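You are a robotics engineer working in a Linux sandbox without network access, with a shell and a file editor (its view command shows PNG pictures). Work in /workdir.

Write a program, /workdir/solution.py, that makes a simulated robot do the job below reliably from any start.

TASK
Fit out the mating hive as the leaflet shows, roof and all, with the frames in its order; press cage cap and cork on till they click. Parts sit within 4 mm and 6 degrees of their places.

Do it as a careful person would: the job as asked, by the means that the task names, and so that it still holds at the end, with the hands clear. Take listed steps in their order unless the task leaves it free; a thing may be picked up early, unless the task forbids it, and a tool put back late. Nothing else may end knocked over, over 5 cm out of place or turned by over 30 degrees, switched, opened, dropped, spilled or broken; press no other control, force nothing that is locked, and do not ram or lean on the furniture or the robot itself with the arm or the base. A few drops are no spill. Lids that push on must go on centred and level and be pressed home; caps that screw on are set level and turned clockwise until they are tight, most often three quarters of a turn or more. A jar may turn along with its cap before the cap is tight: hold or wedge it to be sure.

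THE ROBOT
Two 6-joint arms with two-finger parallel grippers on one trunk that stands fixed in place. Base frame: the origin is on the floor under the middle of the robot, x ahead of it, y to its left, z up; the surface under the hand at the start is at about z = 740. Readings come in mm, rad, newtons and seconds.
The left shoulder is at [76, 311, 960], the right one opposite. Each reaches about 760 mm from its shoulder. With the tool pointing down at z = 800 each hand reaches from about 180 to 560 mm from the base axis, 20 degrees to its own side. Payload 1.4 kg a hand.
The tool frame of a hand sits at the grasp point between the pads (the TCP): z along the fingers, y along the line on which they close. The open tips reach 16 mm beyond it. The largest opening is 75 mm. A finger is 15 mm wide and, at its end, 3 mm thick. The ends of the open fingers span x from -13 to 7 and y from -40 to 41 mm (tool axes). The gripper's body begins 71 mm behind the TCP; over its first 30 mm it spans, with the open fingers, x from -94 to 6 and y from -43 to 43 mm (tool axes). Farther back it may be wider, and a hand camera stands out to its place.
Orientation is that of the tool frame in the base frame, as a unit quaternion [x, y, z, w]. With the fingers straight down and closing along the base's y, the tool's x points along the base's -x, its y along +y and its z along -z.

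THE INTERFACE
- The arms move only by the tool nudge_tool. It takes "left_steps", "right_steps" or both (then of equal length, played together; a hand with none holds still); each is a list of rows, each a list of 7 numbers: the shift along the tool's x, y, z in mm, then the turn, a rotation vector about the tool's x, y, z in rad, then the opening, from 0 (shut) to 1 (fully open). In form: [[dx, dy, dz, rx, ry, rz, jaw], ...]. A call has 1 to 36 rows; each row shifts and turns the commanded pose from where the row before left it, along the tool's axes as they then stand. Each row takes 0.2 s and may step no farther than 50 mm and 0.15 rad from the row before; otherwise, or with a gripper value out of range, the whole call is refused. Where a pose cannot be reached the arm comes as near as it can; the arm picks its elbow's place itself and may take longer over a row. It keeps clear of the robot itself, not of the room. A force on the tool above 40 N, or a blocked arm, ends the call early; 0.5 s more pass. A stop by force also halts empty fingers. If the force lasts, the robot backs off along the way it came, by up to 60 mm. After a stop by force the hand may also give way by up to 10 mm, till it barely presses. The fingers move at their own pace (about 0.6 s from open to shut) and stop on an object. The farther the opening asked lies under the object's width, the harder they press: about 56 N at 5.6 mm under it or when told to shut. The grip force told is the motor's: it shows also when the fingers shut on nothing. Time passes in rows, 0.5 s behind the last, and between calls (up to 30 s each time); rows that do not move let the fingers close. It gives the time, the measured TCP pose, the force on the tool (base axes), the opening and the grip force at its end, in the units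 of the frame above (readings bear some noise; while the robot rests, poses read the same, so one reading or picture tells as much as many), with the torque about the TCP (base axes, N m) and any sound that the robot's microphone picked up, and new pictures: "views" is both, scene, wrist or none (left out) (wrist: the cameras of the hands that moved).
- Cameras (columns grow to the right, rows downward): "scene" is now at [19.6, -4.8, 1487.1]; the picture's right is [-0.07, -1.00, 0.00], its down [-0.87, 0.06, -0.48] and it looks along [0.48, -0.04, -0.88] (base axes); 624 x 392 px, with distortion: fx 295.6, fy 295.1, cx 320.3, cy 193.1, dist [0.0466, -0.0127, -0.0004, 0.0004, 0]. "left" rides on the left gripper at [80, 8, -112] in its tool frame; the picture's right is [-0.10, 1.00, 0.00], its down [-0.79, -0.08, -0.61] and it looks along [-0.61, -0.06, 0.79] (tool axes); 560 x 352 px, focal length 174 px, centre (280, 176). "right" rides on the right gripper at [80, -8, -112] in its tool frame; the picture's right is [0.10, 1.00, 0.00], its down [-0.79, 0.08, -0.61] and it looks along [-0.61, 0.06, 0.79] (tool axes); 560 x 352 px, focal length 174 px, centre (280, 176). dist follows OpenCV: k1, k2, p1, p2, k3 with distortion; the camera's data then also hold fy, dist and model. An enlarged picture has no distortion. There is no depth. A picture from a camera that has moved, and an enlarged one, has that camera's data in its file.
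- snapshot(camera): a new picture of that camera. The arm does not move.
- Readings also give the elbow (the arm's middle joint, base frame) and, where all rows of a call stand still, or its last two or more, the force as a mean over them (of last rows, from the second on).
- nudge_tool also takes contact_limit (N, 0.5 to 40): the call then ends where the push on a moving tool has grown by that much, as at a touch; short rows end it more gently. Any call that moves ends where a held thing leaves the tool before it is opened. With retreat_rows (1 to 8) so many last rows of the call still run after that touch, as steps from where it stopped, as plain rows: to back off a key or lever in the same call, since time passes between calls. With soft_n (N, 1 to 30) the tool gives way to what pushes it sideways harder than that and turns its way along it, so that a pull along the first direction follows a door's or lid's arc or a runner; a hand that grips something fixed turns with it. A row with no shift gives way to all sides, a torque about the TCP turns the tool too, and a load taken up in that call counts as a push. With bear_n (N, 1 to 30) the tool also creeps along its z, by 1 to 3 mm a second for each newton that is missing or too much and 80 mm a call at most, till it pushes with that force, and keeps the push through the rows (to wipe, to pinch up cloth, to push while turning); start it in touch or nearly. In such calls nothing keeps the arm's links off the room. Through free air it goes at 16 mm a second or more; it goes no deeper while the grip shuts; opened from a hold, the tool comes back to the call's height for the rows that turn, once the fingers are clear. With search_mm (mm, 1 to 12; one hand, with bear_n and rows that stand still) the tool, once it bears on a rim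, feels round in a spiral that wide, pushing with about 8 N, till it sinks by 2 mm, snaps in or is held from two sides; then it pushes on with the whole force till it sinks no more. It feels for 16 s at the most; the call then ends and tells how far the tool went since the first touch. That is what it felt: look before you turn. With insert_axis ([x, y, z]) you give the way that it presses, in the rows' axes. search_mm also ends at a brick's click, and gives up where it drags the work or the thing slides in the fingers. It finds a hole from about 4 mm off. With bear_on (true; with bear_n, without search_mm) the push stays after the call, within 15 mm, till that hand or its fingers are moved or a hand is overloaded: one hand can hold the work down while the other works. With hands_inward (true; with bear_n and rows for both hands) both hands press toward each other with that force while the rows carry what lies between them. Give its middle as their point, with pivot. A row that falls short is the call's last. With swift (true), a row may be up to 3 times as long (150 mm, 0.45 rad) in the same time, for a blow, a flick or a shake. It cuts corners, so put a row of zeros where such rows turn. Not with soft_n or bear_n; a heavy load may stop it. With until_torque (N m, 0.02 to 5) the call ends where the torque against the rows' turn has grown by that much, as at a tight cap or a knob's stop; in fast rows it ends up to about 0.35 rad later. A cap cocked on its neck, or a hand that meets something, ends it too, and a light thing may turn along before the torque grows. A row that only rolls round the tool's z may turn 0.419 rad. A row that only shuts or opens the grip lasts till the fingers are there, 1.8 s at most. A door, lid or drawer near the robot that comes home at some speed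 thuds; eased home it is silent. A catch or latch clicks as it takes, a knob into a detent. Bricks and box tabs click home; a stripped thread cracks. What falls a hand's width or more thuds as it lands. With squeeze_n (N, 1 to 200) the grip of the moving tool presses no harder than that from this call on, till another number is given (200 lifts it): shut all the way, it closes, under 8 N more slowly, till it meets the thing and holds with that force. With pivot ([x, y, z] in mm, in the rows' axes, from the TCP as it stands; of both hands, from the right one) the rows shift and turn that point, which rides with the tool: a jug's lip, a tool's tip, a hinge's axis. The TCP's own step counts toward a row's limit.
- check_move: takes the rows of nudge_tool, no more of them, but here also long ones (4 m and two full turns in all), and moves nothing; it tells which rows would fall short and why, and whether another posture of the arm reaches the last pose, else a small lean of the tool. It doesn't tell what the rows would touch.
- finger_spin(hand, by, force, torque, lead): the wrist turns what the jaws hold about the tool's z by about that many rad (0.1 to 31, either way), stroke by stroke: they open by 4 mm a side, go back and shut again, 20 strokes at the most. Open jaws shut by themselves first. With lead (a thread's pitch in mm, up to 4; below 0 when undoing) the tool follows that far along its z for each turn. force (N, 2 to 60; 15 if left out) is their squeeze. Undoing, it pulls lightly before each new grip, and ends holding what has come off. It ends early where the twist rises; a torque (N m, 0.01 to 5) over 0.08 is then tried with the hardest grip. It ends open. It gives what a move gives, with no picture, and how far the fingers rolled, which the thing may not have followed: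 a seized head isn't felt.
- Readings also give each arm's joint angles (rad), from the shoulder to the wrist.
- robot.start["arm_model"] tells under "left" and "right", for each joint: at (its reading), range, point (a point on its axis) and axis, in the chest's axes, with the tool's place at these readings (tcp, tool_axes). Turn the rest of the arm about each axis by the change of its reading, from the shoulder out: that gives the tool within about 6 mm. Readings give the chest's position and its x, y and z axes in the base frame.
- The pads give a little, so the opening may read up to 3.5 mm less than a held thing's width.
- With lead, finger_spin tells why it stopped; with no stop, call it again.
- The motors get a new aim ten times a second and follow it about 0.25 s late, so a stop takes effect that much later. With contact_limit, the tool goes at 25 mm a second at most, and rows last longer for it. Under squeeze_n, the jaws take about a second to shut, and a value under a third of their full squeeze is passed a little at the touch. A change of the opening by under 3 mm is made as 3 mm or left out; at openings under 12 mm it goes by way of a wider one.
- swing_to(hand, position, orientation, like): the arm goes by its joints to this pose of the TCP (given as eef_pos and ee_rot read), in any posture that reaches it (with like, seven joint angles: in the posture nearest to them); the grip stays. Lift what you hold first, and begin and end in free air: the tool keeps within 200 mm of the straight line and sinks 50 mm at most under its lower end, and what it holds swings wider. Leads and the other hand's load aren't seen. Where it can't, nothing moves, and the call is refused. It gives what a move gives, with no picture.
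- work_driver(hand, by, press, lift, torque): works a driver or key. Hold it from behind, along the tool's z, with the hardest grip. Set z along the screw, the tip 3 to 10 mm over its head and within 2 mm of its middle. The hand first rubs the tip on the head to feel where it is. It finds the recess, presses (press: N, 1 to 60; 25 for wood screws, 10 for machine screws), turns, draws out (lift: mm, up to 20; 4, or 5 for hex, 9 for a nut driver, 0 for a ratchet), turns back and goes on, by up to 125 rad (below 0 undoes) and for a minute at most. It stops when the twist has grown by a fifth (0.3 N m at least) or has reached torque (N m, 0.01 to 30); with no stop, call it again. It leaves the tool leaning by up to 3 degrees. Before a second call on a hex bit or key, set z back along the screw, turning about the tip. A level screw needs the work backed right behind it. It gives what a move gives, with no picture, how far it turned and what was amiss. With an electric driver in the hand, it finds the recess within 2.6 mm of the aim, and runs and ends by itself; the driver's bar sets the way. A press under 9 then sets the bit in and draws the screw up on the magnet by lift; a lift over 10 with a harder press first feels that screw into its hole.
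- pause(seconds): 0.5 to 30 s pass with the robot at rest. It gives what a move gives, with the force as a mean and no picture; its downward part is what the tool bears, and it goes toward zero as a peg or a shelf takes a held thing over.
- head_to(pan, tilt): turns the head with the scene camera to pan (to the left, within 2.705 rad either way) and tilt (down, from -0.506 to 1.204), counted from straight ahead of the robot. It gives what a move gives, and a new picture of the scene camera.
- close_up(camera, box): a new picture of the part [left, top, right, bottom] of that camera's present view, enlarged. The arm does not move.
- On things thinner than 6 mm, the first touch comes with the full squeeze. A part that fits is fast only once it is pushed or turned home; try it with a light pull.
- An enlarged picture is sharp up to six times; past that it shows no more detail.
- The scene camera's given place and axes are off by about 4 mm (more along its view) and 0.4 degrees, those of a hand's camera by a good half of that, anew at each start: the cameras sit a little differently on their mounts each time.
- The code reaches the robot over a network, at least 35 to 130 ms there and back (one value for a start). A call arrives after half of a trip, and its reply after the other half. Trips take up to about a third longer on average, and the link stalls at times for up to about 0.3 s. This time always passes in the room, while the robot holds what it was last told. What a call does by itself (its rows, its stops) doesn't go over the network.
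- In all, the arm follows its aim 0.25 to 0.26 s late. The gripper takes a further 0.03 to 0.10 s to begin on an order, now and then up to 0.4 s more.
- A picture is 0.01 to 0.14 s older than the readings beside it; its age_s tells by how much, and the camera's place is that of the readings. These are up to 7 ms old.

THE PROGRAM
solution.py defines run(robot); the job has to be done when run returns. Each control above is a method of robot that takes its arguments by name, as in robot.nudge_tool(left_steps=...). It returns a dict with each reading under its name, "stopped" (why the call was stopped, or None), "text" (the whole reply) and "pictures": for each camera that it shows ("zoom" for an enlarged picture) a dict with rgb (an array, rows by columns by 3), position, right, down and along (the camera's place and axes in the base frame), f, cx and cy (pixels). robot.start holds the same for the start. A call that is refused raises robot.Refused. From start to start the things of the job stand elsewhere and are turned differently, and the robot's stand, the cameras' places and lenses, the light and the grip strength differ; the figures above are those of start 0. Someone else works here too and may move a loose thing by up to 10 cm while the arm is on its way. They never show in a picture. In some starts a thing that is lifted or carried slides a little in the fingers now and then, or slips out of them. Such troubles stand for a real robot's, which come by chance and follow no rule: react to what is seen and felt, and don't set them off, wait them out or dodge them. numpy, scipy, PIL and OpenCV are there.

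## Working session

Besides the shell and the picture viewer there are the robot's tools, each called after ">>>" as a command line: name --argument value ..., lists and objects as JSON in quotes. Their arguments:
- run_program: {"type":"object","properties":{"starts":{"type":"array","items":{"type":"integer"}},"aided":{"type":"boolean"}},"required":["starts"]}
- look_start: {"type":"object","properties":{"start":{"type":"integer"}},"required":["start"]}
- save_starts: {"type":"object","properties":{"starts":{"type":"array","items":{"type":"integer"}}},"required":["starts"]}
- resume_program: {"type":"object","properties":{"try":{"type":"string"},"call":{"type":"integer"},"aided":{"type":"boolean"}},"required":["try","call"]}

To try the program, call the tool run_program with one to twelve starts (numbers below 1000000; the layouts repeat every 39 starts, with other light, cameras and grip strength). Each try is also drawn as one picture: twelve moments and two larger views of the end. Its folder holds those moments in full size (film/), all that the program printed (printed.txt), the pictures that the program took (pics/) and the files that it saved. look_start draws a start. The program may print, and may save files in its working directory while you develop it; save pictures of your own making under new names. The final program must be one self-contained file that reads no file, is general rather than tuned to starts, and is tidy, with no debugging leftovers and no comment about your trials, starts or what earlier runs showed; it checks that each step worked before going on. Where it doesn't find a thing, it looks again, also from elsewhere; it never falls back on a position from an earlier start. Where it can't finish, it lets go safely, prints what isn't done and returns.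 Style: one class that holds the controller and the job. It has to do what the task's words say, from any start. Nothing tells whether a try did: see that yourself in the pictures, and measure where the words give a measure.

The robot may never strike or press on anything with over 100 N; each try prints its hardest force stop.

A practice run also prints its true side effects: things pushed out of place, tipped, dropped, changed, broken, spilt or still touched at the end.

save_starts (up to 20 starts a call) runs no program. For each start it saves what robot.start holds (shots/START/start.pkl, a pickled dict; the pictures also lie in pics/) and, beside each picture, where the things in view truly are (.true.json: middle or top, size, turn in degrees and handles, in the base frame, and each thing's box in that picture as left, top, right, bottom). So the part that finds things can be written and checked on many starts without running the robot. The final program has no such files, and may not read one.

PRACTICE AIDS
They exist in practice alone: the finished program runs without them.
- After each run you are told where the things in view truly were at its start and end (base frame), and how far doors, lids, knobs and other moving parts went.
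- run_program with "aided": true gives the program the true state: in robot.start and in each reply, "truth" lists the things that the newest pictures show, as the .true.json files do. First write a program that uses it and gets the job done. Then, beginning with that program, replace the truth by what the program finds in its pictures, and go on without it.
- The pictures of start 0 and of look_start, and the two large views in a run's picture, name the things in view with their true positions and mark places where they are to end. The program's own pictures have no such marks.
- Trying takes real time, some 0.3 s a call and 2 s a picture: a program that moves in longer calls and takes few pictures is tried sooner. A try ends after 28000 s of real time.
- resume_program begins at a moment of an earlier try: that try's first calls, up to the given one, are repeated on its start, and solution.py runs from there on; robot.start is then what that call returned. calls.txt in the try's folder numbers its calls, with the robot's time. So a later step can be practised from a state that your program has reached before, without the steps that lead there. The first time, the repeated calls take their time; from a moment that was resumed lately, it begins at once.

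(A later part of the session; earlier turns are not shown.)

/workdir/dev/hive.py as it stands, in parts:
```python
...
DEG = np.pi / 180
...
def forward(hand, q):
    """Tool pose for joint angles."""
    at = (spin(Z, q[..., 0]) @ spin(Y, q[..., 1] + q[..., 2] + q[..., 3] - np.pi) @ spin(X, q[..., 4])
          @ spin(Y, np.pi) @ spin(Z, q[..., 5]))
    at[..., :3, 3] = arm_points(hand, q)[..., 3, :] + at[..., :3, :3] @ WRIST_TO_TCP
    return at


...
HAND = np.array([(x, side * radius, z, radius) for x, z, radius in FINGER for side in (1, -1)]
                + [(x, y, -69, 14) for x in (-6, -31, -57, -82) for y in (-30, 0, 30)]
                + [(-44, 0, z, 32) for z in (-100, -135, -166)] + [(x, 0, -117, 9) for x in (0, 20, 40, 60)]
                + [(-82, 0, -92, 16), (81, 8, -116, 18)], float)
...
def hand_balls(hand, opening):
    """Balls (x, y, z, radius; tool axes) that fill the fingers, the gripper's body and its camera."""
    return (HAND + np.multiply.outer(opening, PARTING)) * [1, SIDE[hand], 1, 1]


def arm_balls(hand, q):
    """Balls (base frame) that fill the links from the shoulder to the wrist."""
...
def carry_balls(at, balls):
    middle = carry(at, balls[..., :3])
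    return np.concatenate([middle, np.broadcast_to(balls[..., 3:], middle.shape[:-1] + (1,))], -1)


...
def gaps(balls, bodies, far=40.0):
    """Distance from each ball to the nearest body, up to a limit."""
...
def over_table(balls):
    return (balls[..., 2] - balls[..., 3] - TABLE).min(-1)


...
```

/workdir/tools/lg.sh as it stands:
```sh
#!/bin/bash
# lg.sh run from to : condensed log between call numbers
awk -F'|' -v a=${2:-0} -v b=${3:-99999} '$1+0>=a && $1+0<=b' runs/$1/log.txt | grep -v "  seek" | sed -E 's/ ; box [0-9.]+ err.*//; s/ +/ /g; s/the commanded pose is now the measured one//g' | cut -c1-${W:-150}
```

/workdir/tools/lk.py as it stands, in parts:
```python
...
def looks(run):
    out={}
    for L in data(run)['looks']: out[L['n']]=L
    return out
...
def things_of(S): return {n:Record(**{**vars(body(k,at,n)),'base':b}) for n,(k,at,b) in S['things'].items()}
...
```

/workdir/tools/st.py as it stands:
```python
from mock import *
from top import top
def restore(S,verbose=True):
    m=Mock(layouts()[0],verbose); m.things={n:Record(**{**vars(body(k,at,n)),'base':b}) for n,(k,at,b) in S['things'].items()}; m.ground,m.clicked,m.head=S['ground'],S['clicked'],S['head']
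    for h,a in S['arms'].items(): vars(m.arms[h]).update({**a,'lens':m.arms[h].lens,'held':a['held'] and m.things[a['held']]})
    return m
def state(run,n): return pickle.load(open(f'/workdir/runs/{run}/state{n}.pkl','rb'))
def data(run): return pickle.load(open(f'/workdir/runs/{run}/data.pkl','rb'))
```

View /tmp/m.png

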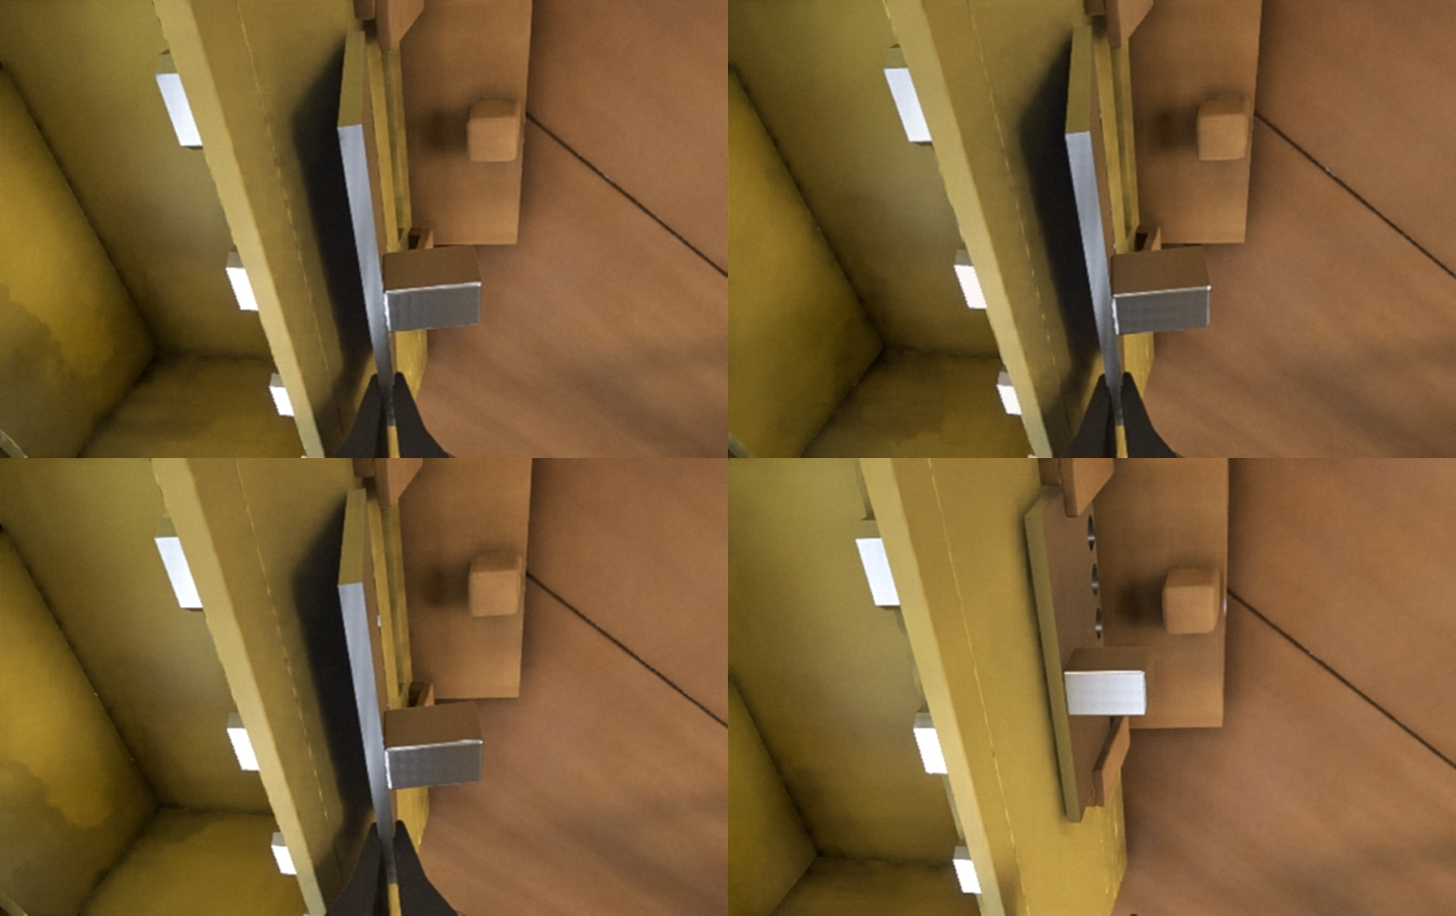

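```bash
cd /workdir && tools/lg.sh 023_start14 203 425 | grep -E "feed|PINCH|opening" | cut -c1-110; tools/lg.sh 023_start0 482 712 | grep -E "feed|PINCH|opening|RESULT" | cut -c1-110;  tools/lg.sh 023_start0 490 502;  tools/lg.sh 023_start0 704 710; tools/lg.sh 023_start14 95 160 | grep -E "feed|PINCH|opening|press"
```

```text
216|387 opening 2.9
241|420 feed False [-1.5 2.3 8 0.5 0.2 0.2] [4 -4 10]
261|439 feed False [-1.5 -2.8 16.2 -0.2 -0.4 0] [9 -13 3]
286|466 feed False [-3.4 -0.5 16.1 -0.2 0.1 -0.1] [8 -10 1]
289|469 feed False [0 -0.4 13.5 -0.1 0 0.3] [2 -3 8]
311|491 feed False [-1.5 1.1 7.6 0.4 0.1 0.1] [6 -8 11]
336|516 feed False [-3 0.4 19.6 -0.2 0 0.1] [6 -10 4]
357|540 feed False [0.9 -2.1 8.4 -0.3 -0.4 -0.3] [9 -12 3]
382|569 feed False [-2.2 8.2 -0.5 1.4 0.7 0.4] [9 -14 1]
391|587 feed True [1.1 -0.2 4 0 -0.2 0] [-8 5 6]
407|603 refind feeder 0.59 [-7 1 0 0 0 -2] err[1.2 -0.2 0]
407|603 PINCH guard left cost 8.6 open [30 13] tool [-35 -2 61] z [4 -7 -5] at [645 16 746]
420|625 opening 2.9
482|705 PINCH guard right cost 3.1 open [19 30] tool [32 -2 49] z [7 -6 -5] at [511 -241 746]
492|728 opening 2.9
509|761 feed True [1.3 -0.3 2.9 -0.1 -0.7 -0.4] [-5 -2 7]
521|771 PINCH guard right cost 3.1 open [19 30] tool [32 -2 49] z [7 -6 -5] at [516 -241 746]
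531|789 opening 2.9
547|822 feed True [-3.4 -4.7 2.4 -1.3 -0.7 -1.2] [-6 -2 6]
559|832 PINCH guard right cost 8.3 open [30 13] tool [35 -2 61] z [5 -7 -5] at [513 -248 746]
572|852 opening 2.9
597|882 feed False [0.1 0.5 7.7 0.2 -0.1 -0.3] [0 0 6]
616|900 feed False [-0.6 -0.4 6.2 0 0.1 -0.3] [0 0 6]
642|924 feed False [-1.8 -1.5 7 -0.2 0.3 -0.3] [2 2 8]
659|940 feed False [-1.6 2.9 5.7 0.1 0.1 0.6] [1 0 6]
685|964 feed False [-1.2 -0.2 11.2 0 0.4 0] [3 0 10]
706|983 feed True [-2.3 -0.6 4.5 -0.2 0.4 -0.1] [3 2 7]
710|987 RESULT guard False [0 -1.3 29.6] [11.6 0.1 -0.2]
710|987 PINCH guard left cost 2.4 open [34 34] tool [0 -24 54] z [8 3 -5] at [493 -54 824]
492|728 opening 2.9
496|739 look r [2.6 -3.2 -4.3 -0.5 0.5 -0.8] grip[-3.8 -1.4 5 0.1 2.5 -0.3] 0.25 guard 0.32 err[-6.2 6.5 -0.5] tilt 68/68
500|745 ! nudge_tool stopped in row 2 (right hand): the arm was blocked;  ['stopped in row 2 (right hand): the arm was blocked; ']
501|746 TROUBLE the right arm was stopped in row 2 (right hand): the arm was blocked; 
704|980 settle 3.0>2.5/5
706|983 feed True [-2.3 -0.6 4.5 -0.2 0.4 -0.1] [3 2 7]
710|987 look r [-0.2 1.1 -0.2 0.1 -0.1 0.2] 0.42 guard 0.43 rel[0.8 -1.2 29.1] tilt 1/12 TRUE[0.4 -81 26.5] y0
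710|987 RESULT guard False [0 -1.3 29.6] [11.6 0.1 -0.2]
710|987 PINCH guard left cost 2.4 open [34 34] tool [0 -24 54] z [8 3 -5] at [493 -54 824]
98|200 PINCH landing board right cost 1.8 open [40 40] tool [0 -30 29] z [0 0 -10] at [352 -257 753]
108|222 opening 12.9
113|232 feed True [-1.3 -2 3.2 -0.2 0.2 -0.6] [-2 0 7]
117|236 PINCH landing board right cost 2.8 open [40 40] tool [0 -40 28] z [0 7 -7] at [268 -103 753]
128|251 opening 12.7
155|288 feed True [-1.6 -0.9 -1.5 -0.2 0.3 0.1] [-5 -3 5]
156|289 press [1.7 -0.8 1 0 -0.2 -0.2] [-3 0 -1] 
160|293 PINCH guard left cost 6.4 open [19 19] tool [29 -2 61] z [7 5 -5] at [648 225 746]
```

```bash
cd /workdir/tools && cat > cl.py <<'E'
"cl.py run hand n... : nearest things to the arm at calls, by the nearest look's knowledge"
from lk import *
run,hand=sys.argv[1:3]; D=data(run); G={l[0]:l for l in D['log']}
for n in map(int,sys.argv[3:]):
    L=min(D['looks'],key=lambda L:abs(L['n']-n)+1000*(L['hand']!=hand)); S=L['post']; a=S['arms'][hand]; q=G[n][2][hand][1]+a['error'][:6]+a['error'][6:12]
    b=np.r_[carry_balls(forward(hand,q),hand_balls(hand,G[n][2][hand][2])),arm_balls(hand,q)[3:]]; out=[]
    for t in things_of(S).values():
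        g=gaps(b,[t])
        if g.min()<22 and t.name!=G[n][2][hand][3]: k=g.argmin(); out.append('%s %.0f ball%d%s'%(t.name,g[k],k-len(HAND),HAND[k] if k<len(HAND) else ''))
    k=(b[:,2]-b[:,3]).argmin(); print(n,'q',q,'lead',(G[n][2][hand][0]-G[n][2][hand][1])/DEG,'table %.0f ball%d'%(over_table(b),k-len(HAND)),out)
E
python3 cl.py 023_start0 right 499 500 563 570;  python3 cl.py 023_start14 left 241 261 286 336; python3 lk.py 1 023_start14:258,332 023_start0:496,564 2>&1 | tail -1;  python3 -c "
from lk import *
print([n for n in looks('023_start14') if 240<n<340],[n for n in looks('023_start0') if 490<n<575])"
```

```text
499 q [ 0.81  0.84  2.11 -1.09  0.19 -1.4 ] lead [ 0.74  5.5   5.68 22.02  4.13 -1.42] table 65 ball-21 ['box 12 ball-47[  0.    6.8 -21.    6.8]']
500 q [ 0.81  0.85  2.17 -0.99  0.19 -1.42] lead [ 1.47  6.55  4.   23.51  2.85 -1.27] table 34 ball-74 ['box 18 ball-75[ 4.5  1.5 14.5  1.5]']
563 q [ 0.58  0.89  1.71  0.43 -1.05 -0.02] lead [-0.65  0.97 -0.83 -2.28 -0.65 -0.32] table 24 ball-74 ['box 9 ball-23[-84.  12. -48.  12.]', 'cap 17 ball-74[ 4.5 -1.5 14.5  1.5]']
570 q [ 0.52  0.91  1.76  0.24 -1.05 -0.16] lead [-1.04  1.45  0.43 -1.43  1.12 -0.56] table 9 ball-74 ['box 19 ball-23[-84.  12. -48.  12.]', 'guard 1 ball-7[ -44.    0. -166.   32.]', 'cap 7 ball-46[  0.   -6.8 -21.    6.8]']
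241 q [-0.88  1.02  0.82  0.99 -0.01  0.98] lead [ 0.12  1.68  2.45 -3.98 -0.95  1.17] table 98 ball-74 ['box 8 ball-47[  0.    6.8 -21.    6.8]']
261 q [-0.89  1.    0.82  0.99 -0.01  0.98] lead [ 0.61 -1.61  1.48 -2.4  -1.06  1.29] table 107 ball-74 ['box 10 ball-75[ 4.5  1.5 14.5  1.5]']
286 q [-0.89  1.03  0.76  1.03  0.    0.97] lead [ 0.43 -1.75  1.88 -3.08 -0.6   1.16] table 107 ball-74 ['box 10 ball-75[ 4.5  1.5 14.5  1.5]']
336 q [-0.92  1.2   0.43  1.24  0.09  0.94] lead [ 0.27 -1.81  2.56 -3.49  2.37  1.18] table 109 ball-74 ['box 10 ball-75[ 4.5  1.5 14.5  1.5]']
KeyError: 258
[243, 249, 255, 268, 274, 280, 288, 292, 298, 304, 318, 324, 330] [496, 504, 513, 523, 525, 534, 542, 551, 561, 564]
```

```bash
cd /workdir && wc -l src/*.py && cat src/10_geometry.py src/20_arm.py src/30_shapes.py src/35_steps.py
```

```text
    95 src/10_geometry.py
    88 src/20_arm.py
   137 src/30_shapes.py
    52 src/35_steps.py
   251 src/40_fit.py
   251 src/50_find.py
   295 src/60_plan.py
   203 src/62_slide.py
   133 src/68_control.py
   137 src/70_robot.py
   132 src/72_look.py
    87 src/73_survey.py
   116 src/75_handle.py
    37 src/77_slide.py
   116 src/78_job.py
    56 src/79_run.py
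  2186 total
"""Fits out a mating hive with two arms.

Every part is known by its shape. The cameras find the shapes, a planner picks grasps and paths
that keep clear of them, and each step is checked in pictures before the next one begins.
Lengths are in mm, angles in rad, poses are 4x4 matrices (often stacked).
"""
from functools import cache, partial
from itertools import product
from types import SimpleNamespace as Record

import cv2
import numpy as np
from scipy.linalg import expm
from scipy.sparse import csr_matrix
from scipy.sparse.csgraph import dijkstra
from scipy.spatial import ConvexHull
from scipy.spatial.transform import Rotation

X, Y, Z = np.eye(3)
DEG = np.pi / 180
TABLE = 740.0


# ---------------------------------------------------------------- poses

def pose(place=(0, 0, 0), turn=(0, 0, 0)):
    """Pose from a position and a rotation vector."""
    place, turn = np.broadcast_arrays(np.asarray(place, float), np.asarray(turn, float))
    out = np.zeros(place.shape[:-1] + (4, 4))
    out[..., :3, :3] = Rotation.from_rotvec(turn.reshape(-1, 3).copy()).as_matrix().reshape(place.shape + (3,))
    out[..., :3, 3] = place
    out[..., 3, 3] = 1
    return out


def spin(axis, angle):
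    return pose(turn=np.multiply.outer(angle, axis))


def frame_of(place, y_axis, z_axis):
    """Pose from its position and two of its axes."""
    z_axis = unit(z_axis)
    x_axis = unit(np.cross(y_axis, z_axis))
    out = pose(place)
    out[:3, :3] = np.c_[x_axis, np.cross(z_axis, x_axis), z_axis]
    return out


def unit(vector):
    return vector / (np.linalg.norm(vector, axis=-1, keepdims=True) + 1e-12)


def inverse(at):
    return np.linalg.inv(at)


def carry(at, points):
    """Points given in a frame, as seen from outside it."""
    return np.asarray(points) @ np.swapaxes(at[..., :3, :3], -1, -2) + (
        at[..., None, :3, 3] if np.ndim(points) > 1 else at[..., :3, 3])


def turn_of(at):
    return Rotation.from_matrix(at[..., :3, :3]).as_rotvec()


def heading(at):
    return np.arctan2(at[..., 1, 0], at[..., 0, 0])


def wrap(angle):
    return (angle + np.pi) % (2 * np.pi) - np.pi


def between(start, end, share):
    """Poses part of the way from one pose to another."""
    share = np.asarray(share)[..., None]
    out = start @ pose(turn=share * turn_of(inverse(start) @ end))
    out[..., :3, 3] = start[:3, 3] + share * (end[:3, 3] - start[:3, 3])
    return out


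def freedoms(at, spreads):
    """Twists (base axes, as columns) for shifts along and turns about a frame's axes, each of its spread."""
    axes = at[:3, :3]
    twists = np.block([[axes, np.cross(at[:3, 3], axes.T).T], [np.zeros((3, 3)), axes]]) * spreads
    return twists[:, np.asarray(spreads) > 0]


def motion(twist):
    rate = np.zeros((4, 4))
    rate[:3, :3], rate[:3, 3] = np.cross(twist[3:], np.eye(3)).T, twist[:3]
    return expm(rate)


# ---------------------------------------------------------------- the arms

SIDE = {"left": 1, "right": -1}
OTHER = {"left": "right", "right": "left"}
UPPER_ARM, FOREARM, WRIST_LINK, ELBOW_CRANK = 264.0, 252.25, 74.0, 0.24
WRIST_TO_TCP = np.array([44, 0, 166.3])
JOINT_LOW = np.array([-2.5, -1.536, 0.035, -1.536, -1.536, -2.059])
JOINT_HIGH = np.array([2.5, 2.059, 3.054, 1.536, 1.536, 2.059])
FULL_OPENING = 75.0


def shoulder(hand):
    return np.array([60, 300 * SIDE[hand], 960.0])


def arm_points(hand, q):
    """Shoulder, elbow and the two wrist joints for joint angles (yaw, shoulder, elbow, pitch, lean, roll)."""
    upper = np.pi / 2 - q[..., 1]
    slopes = np.stack([0 * upper, upper, upper + ELBOW_CRANK - q[..., 2], upper - q[..., 2] - q[..., 3]], -1)
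    lengths = np.array([20, UPPER_ARM, FOREARM, WRIST_LINK])
    out, up = np.cumsum(lengths * np.cos(slopes), -1), np.cumsum(lengths * np.sin(slopes), -1)
    return shoulder(hand) + np.stack([out * np.cos(q[..., :1]), out * np.sin(q[..., :1]), up], -1)


def forward(hand, q):
    """Tool pose for joint angles."""
    at = (spin(Z, q[..., 0]) @ spin(Y, q[..., 1] + q[..., 2] + q[..., 3] - np.pi) @ spin(X, q[..., 4])
          @ spin(Y, np.pi) @ spin(Z, q[..., 5]))
    at[..., :3, 3] = arm_points(hand, q)[..., 3, :] + at[..., :3, :3] @ WRIST_TO_TCP
    return at


def solve(hand, at):
    """Joint angles for a tool pose, and the room (rad) they leave to the nearest limit; below 0 if out of reach."""
    axes = at[..., :3, :3]
    wrist = at[..., :3, 3] - axes @ WRIST_TO_TCP - shoulder(hand)
    yaw = np.arctan2(wrist[..., 1], wrist[..., 0])
    cos, sin = np.cos(yaw)[..., None], np.sin(yaw)[..., None]
    ahead, aside = cos * axes[..., 0, :] + sin * axes[..., 1, :], cos * axes[..., 1, :] - sin * axes[..., 0, :]
    slope = np.arctan2(axes[..., 2, 2], ahead[..., 2])
    out = np.hypot(wrist[..., 0], wrist[..., 1]) - 20 - WRIST_LINK * np.cos(slope)
    up = wrist[..., 2] - WRIST_LINK * np.sin(slope)
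    stretch = (out ** 2 + up ** 2 - UPPER_ARM ** 2 - FOREARM ** 2) / (2 * UPPER_ARM * FOREARM)
    bend = np.arccos(stretch.clip(-1, 1))
    upper = np.arctan2(up, out) + np.arctan2(FOREARM * np.sin(bend), UPPER_ARM + FOREARM * np.cos(bend))
    q = np.stack([yaw, np.pi / 2 - upper, bend + ELBOW_CRANK, wrap(upper - bend - ELBOW_CRANK - slope),
                  np.arcsin(aside[..., 2].clip(-1, 1)), np.arctan2(aside[..., 0], aside[..., 1])], -1)
    return q, np.minimum(np.minimum(q - JOINT_LOW, JOINT_HIGH - q).min(-1), 1.2 * (1 - stretch))


def joint_twists(hand, q):
    """The twist (base axes, as columns) that each joint gives the tool."""
    at, (base, elbow, pitch, wrist) = forward(hand, q), arm_points(hand, q)
    aside = np.array([-np.sin(q[0]), np.cos(q[0]), 0])
    axes = np.array([Z, aside, aside, aside, np.cross(aside, unit(pitch - wrist)), at[:3, 2]])
    return np.c_[np.cross([shoulder(hand), base, elbow, pitch, wrist, wrist], axes), axes].T


FINGER = [(x, z, radius) for z, radius, xs in (
    (14.5, 1.5, (4.5, 0, -4.5)), (7, 2, (4, -4, -13)), (-1, 2.7, (3.5, -5, -14, -22)), (-10, 4.2, (2, -9, -20, -30)),
    (-21, 6.8, (0, -13, -26, -39)), (-33, 9.5, (-3, -20, -37, -54)), (-48, 12, (-5, -24, -44, -64, -84))) for x in xs]
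HAND = np.array([(x, side * radius, z, radius) for x, z, radius in FINGER for side in (1, -1)]
                + [(x, y, -69, 14) for x in (-6, -31, -57, -82) for y in (-30, 0, 30)]
                + [(-44, 0, z, 32) for z in (-100, -135, -166)] + [(x, 0, -117, 9) for x in (0, 20, 40, 60)]
                + [(-82, 0, -92, 16), (81, 8, -116, 18)], float)
PARTING = np.outer(np.r_[[0.5, -0.5] * len(FINGER), np.zeros(len(HAND) - 2 * len(FINGER))], [0, 1, 0, 0])


def hand_balls(hand, opening):
    """Balls (x, y, z, radius; tool axes) that fill the fingers, the gripper's body and its camera."""
    return (HAND + np.multiply.outer(opening, PARTING)) * [1, SIDE[hand], 1, 1]


def arm_balls(hand, q):
    """Balls (base frame) that fill the links from the shoulder to the wrist."""
    points = arm_points(hand, q)
    along = [(0, 0.3, 42), (0, 0.55, 42), (0, 0.8, 42), (0, 1, 48), (1, 0.2, 45), (1, 0.4, 42), (1, 0.6, 40),
             (1, 0.8, 38), (1, 1, 42), (2, 0.6, 38)]
    link, share, radius = (np.array(column) for column in zip(*along))
    middle = points[..., link, :] + share[:, None] * (points[..., link + 1, :] - points[..., link, :])
    return np.concatenate([middle, np.broadcast_to(radius[:, None], middle.shape[:-1] + (1,))], -1)


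def carry_balls(at, balls):
    middle = carry(at, balls[..., :3])
    return np.concatenate([middle, np.broadcast_to(balls[..., 3:], middle.shape[:-1] + (1,))], -1)


# ---------------------------------------------------------------- shapes of the things
# A shape is a list of convex pieces. Its origin lies in the middle of its foot.

# Lightness and two hues of a face that looks up, counted from the table's; then how much each varies.
COLOURS = {
    "table": (0, 0, 0, 0.22, 0.035, 0.04), "yellow": (0.45, -0.18, 0.13, 0.33, 0.05, 0.09),
    "wood": (0.45, -0.09, -0.05, 0.22, 0.035, 0.045), "ply": (0.46, -0.14, -0.1, 0.22, 0.035, 0.04),
    "oak": (0.22, -0.03, 0.01, 0.25, 0.04, 0.05), "dark": (-0.45, 0.01, -0.1, 0.3, 0.07, 0.08),
    "comb": (-0.5, 0, 0.15, 0.4, 0.1, 0.12), "green": (0, -0.8, -0.25, 0.4, 0.2, 0.07),
    "white": (0.7, -0.28, -0.29, 0.33, 0.04, 0.05), "red": (-0.1, 0.63, -0.01, 0.22, 0.22, 0.11),
    "cork": (0.43, -0.08, -0.04, 0.17, 0.035, 0.045), "steel": (0.33, -0.21, -0.22, 0.42, 0.09, 0.11),
    "zinc": (0.32, -0.32, -0.33, 0.25, 0.04, 0.05), "paper": (0.7, -0.26, -0.26, 0.3, 0.04, 0.05),
    "lemon": (0.5, -0.16, 0.35, 0.16, 0.05, 0.12), "orange": (0.17, 0.42, 0.29, 0.16, 0.13, 0.13),
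    "brown": (-0.38, 0.03, -0.05, 0.22, 0.05, 0.06), "black": (-1.0, -0.05, -0.1, 0.55, 0.15, 0.15)}
SIDE_SHADE = np.array([-0.45, 0.07, 0.09])
PAINT = {name: number for number, name in enumerate(COLOURS)}


def piece(corners, colour):
    corners = np.array(corners, float)
    equations = ConvexHull(corners).equations
    planes = equations[np.unique(equations.round(4) + 0.0, axis=0, return_index=True)[1]]
    touches = np.abs(corners @ planes[:, :3].T + planes[:, 3]) < 0.01
    edges = [(corners[i], corners[j], *planes[touches[i] & touches[j], :3][:2])
             for i in range(len(corners)) for j in range(i) if (touches[i] & touches[j]).sum() > 1]
    low, high = corners.min(0), corners.max(0)
    return Record(corners=corners, planes=planes, edges=np.array(edges), paint=PAINT[colour],
                  middle=(low + high) / 2, half=(high - low) / 2, round=len(corners) > 16)


def block(xs, ys, zs, colour):
    return [piece(list(product(*[(-v, v) if np.isscalar(v) else v for v in (xs, ys)], zs)), colour)]


def pair(xs, ys, zs, colour, axis):
    """A block and its mirror image across an axis."""
    first = block(xs, ys, zs, colour)
    return first + [piece(first[0].corners * (1 - 2 * axis), colour)]


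def drum(rings, colour):
    angles = np.arange(20) * 18 * DEG
    return [piece([(r * np.cos(a), r * np.sin(a), z) for z, r in rings for a in angles], colour)]


def sheet(xs, ys, zs, hole_xs, hole_ys, colour):
    """A board with a square hole."""
    return (block((xs[0], hole_xs[0]), ys, zs, colour) + block((hole_xs[1], xs[1]), ys, zs, colour)
            + block(hole_xs, (ys[0], hole_ys[0]), zs, colour) + block(hole_xs, (hole_ys[1], ys[1]), zs, colour))


def comb_frame(label):
    return (block(9.5, 73, (84, 94), "wood") + block(9.5, 53, (0, 8), "wood") + block(7, 53, (8, 84), "comb")
            + pair(9.5, (53, 59), (0, 84), "wood", Y) + block(9, 34.5, (94, 94.1), label))


def shape(pieces):
    corners = np.concatenate([p.corners for p in pieces])
    low, high = corners.min(0), corners.max(0)
    return Record(pieces=pieces, edges=np.concatenate([p.edges for p in pieces]),
                  hull=corners[ConvexHull(corners).vertices], middle=(low + high) / 2, half=(high - low) / 2,
                  middles=np.array([p.middle for p in pieces]), halves=np.array([p.half for p in pieces]),
                  round=np.array([p.round for p in pieces]))


TEETH = [(x - 5.5, x + 5.5) for x in -97.7 + 35.1 * np.arange(5)] + [(101, 104.6)]
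CAGE_SLOT, CORK_HOLE, PLY = (-27.5, -38.4), (75.0, 38.6), 6.0

SHAPES = {name: shape(pieces) for name, pieces in {
    "box": (block(119, 80, (16, 28), "yellow") + block(46, 80, (0, 6), "oak")
            + pair((46, 119), 80, (0, 16), "yellow", X) + pair((104.6, 119), 80, (28, 135), "yellow", X)
            + pair(104.6, (74.5, 80), (121, 135), "yellow", Y) + block(104.6, (65.5, 80), (28, 121), "yellow")
            + block(104.6, (-80, -65.5), (39, 121), "yellow") + pair((30, 104.6), (-80, -65.5), (28, 39), "yellow", X)
            + pair((34, 48), (-89, -86.5), (19, 62.5), "oak", X) + pair((41.4, 48), (-86.5, -80), (19, 62.5), "oak", X)
            + [tooth for xs in TEETH for tooth in pair(xs, (65.8, 74.5), (121, 129), "steel", Y)]),
    "guard": (block(40, (-4, 0), (0, 56), "steel") + block(4, (-26, -4), (38, 56), "steel")
              + [piece([(x + 4.2 * np.cos(a), y, 8 + 4.2 * np.sin(a)) for a in np.arange(0.5, 8) * np.pi / 4
                        for y in (-4.1, 0.1)], "black") for x in range(-24, 25, 12)]),
    "landing board": block(45, 39.5, (0, 9), "wood") + block(7, (-37, -23), (9, 26), "wood"),
    "foundation frame": comb_frame("lemon"),
    "brood frame": comb_frame("brown"),
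    "honey frame": comb_frame("orange"),
    "feeder": (pair((19.5, 23), 58, (0, 94), "green", X) + pair(19.5, (54.5, 58), (0, 94), "green", Y)
               + pair(23, (58, 73), (84, 94), "green", Y) + block(19.5, 54.5, (0, 3), "green")),
    "float": block(17, 52, (0, 4), "oak") + drum([(4, 5.7), (84, 5.7)], "wood"),
    "crown board": (pair(119, (72.5, 80), (PLY, 30), "wood", Y) + pair((111.5, 119), 72.5, (PLY, 30), "wood", X)
                    + block(111.5, 5.5, (PLY, 28), "wood")
                    + sheet((-119, 119), (-80, 0), (0, PLY), CAGE_SLOT[0] + np.array([-6.5, 6.5]),
                            CAGE_SLOT[1] + np.array([-17.8, 17.8]), "ply")
                    + sheet((-119, 119), (0, 80), (0, PLY), CORK_HOLE[0] + np.array([-12.5, 12.5]),
                            CORK_HOLE[1] + np.array([-12.5, 12.5]), "ply")),
    "cage": block(6, 17, (0, 56), "white") + block(9, 20, (56, 65), "white") + drum([(65, 5.7), (73, 5.7)], "white"),
    "cap": drum([(0, 9.5), (12, 9.5)], "red"),
    "cork": drum([(0, 12), (10, 12)], "cork") + drum([(10, 17.8), (24, 17.8)], "cork"),
    "roof": (block(129, 90, (0, 42), "yellow") + block(129.5, 90.5, (42, 45), "zinc")
             + block(59, 8.5, (45, 66), "wood")),
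    "rack": (block(125, 74, (0, 6), "dark") + pair(125, (63, 74), (84, 94), "dark", Y)
             + pair((115, 125), (63, 74), (6, 84), "dark", X) + pair((115, 125), (-74, -63), (6, 84), "dark", X)),
    "parts block": block(50, 45, (0, 24), "dark"),
    "leaflet": block(210, 1, (0, 297), "paper"),
    "apron": block(60, (-200, -80), (0, 100), "table"),
    "hand": block((-95, 100), 45, (-200, -50), "dark") + block((-40, 10), 30, (-50, 16), "dark"),
    "robot": (block((-200, 196), 416, (872, 888), "dark") + pair((-20, 140), (220, 380), (888, 1000), "dark", Y)
              + block((-80, 70), 70, (888, 1600), "dark")),
}.items()}
FRAMES = ("foundation frame", "honey frame", "brood frame")
SHAPES |= {kind + " top": shape([part for part in SHAPES[kind].pieces if part.middle[2] > 84]) for kind in FRAMES}

SYMMETRY = {"box": 1, "guard": 1, "landing board": 1, "crown board": 1, "leaflet": 1, "cap": 24, "cork": 24}


def likenesses(kind):
    """The turns about its own upright axis that leave a thing as it was."""
    count = SYMMETRY.get(kind, 2)
    return spin(Z, np.arange(count) * 2 * np.pi / count)


def resting(kind, turn, height=TABLE):
    """A thing turned in a way and set down on a level."""
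    at = pose(turn=np.array(turn) * DEG)
    at[:3, 3] = -carry(at, SHAPES[kind].middle) * [1, 1, 0]
    at[2, 3] = height - carry(at, SHAPES[kind].hull)[:, 2].min()
    return at


def body(kind, at, name=None):
    return Record(kind=kind, name=name or kind, shape=SHAPES[kind], at=at, base=None)


def middle_of(thing):
    return carry(thing.at, thing.shape.middle)


def corners_of(thing):
    return carry(thing.at, thing.shape.hull)


# ---------------------------------------------------------------- the leaflet's steps

def step(name, base, place, way, gates, push=4, kind=None, lean=0):
    """A part and its seat on a base.

    way lists offsets from the seat, from where the part is let go outward. At a gate, given by its number
    on the way, a point of the part is about to enter something. push (N) brings the part home.
    """
    return Record(name=name, kind=kind or name, base=base, seat=pose(place), gates=gates, push=push,
                  way=pose(np.add(place, way), lean * DEG * X))


def upward(*heights):
    return np.outer(heights, Z)


def frame_step(name, x, kind=None):
    return step(name, "box", (x, 0, 37), upward(0, 18, 103, 116), {1: 84 * Z, 2: 0 * Z}, kind=kind)


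CLICKING_PUSH = 33
STEPS = [
    step("landing board", "box", (0, -80.5, 6.4), [(0, 0, 0), (0, -44, 0), (0, -56, 4), (0, -60, 24)], {1: 39.5 * Y}, 5),
    # The fingers that pick the guard up leave it leaning in the mouth of its guides; its handle takes it home.
    step("guard", "box", (0, -81, 26), [(0, 1.7, 27), (0, 1.7, 42), (0, -10, 49), (0, -28, 57)], {1: 0 * Z}, 10, lean=14),
    frame_step("foundation frame", -80.2),
    frame_step("brood frame", -45.8),
    frame_step("second brood frame", -9.3, "brood frame"),
    frame_step("honey frame", 25.1),
    frame_step("feeder", 75),
    step("float", "feeder", (0, 0, 3), upward(9, 96, 110), {1: 0 * Z}, 0),
    step("crown board", "box", (0, 0, 135), upward(0, 6, 25), {1: 0 * Z}, 0),
    step("cage", "crown board", (*CAGE_SLOT, PLY - 56), upward(8, 61, 96), {1: 0 * Z}),
    step("cork", "crown board", (*CORK_HOLE, PLY - 10), upward(0, 15, 50), {1: 0 * Z}, CLICKING_PUSH),
    step("cap", "cage", (0, 0, 65), upward(0, 13, 40), {1: 0 * Z}, CLICKING_PUSH),
    step("roof", "box", (0, 0, 127), upward(0, 44, 60), {1: 0 * Z})]

# How a thing may lie on the table (degrees about its own axes); it is set down in the first way.
RESTS = {"guard": [(60, 0, 0), (-90, 0, 0)], "leaflet": [(-26.8, 0, 0)]}


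def rests_of(kind):
    return [resting(kind, turn) for turn in RESTS.get(kind, [(0, 0, 0)])]


def off_seat(kind, at, seat):
    """How a part lies off its seat, in the seat's axes: the shift of its middle, and its turn."""
    turns, middle = turn_of(inverse(seat @ likenesses(kind)) @ at), SHAPES[kind].middle
    best = np.linalg.norm(turns, axis=1).argmin()
    return carry(inverse(seat) @ at, middle) - middle, turns[best] * [1, 1, len(turns) < 3]
```

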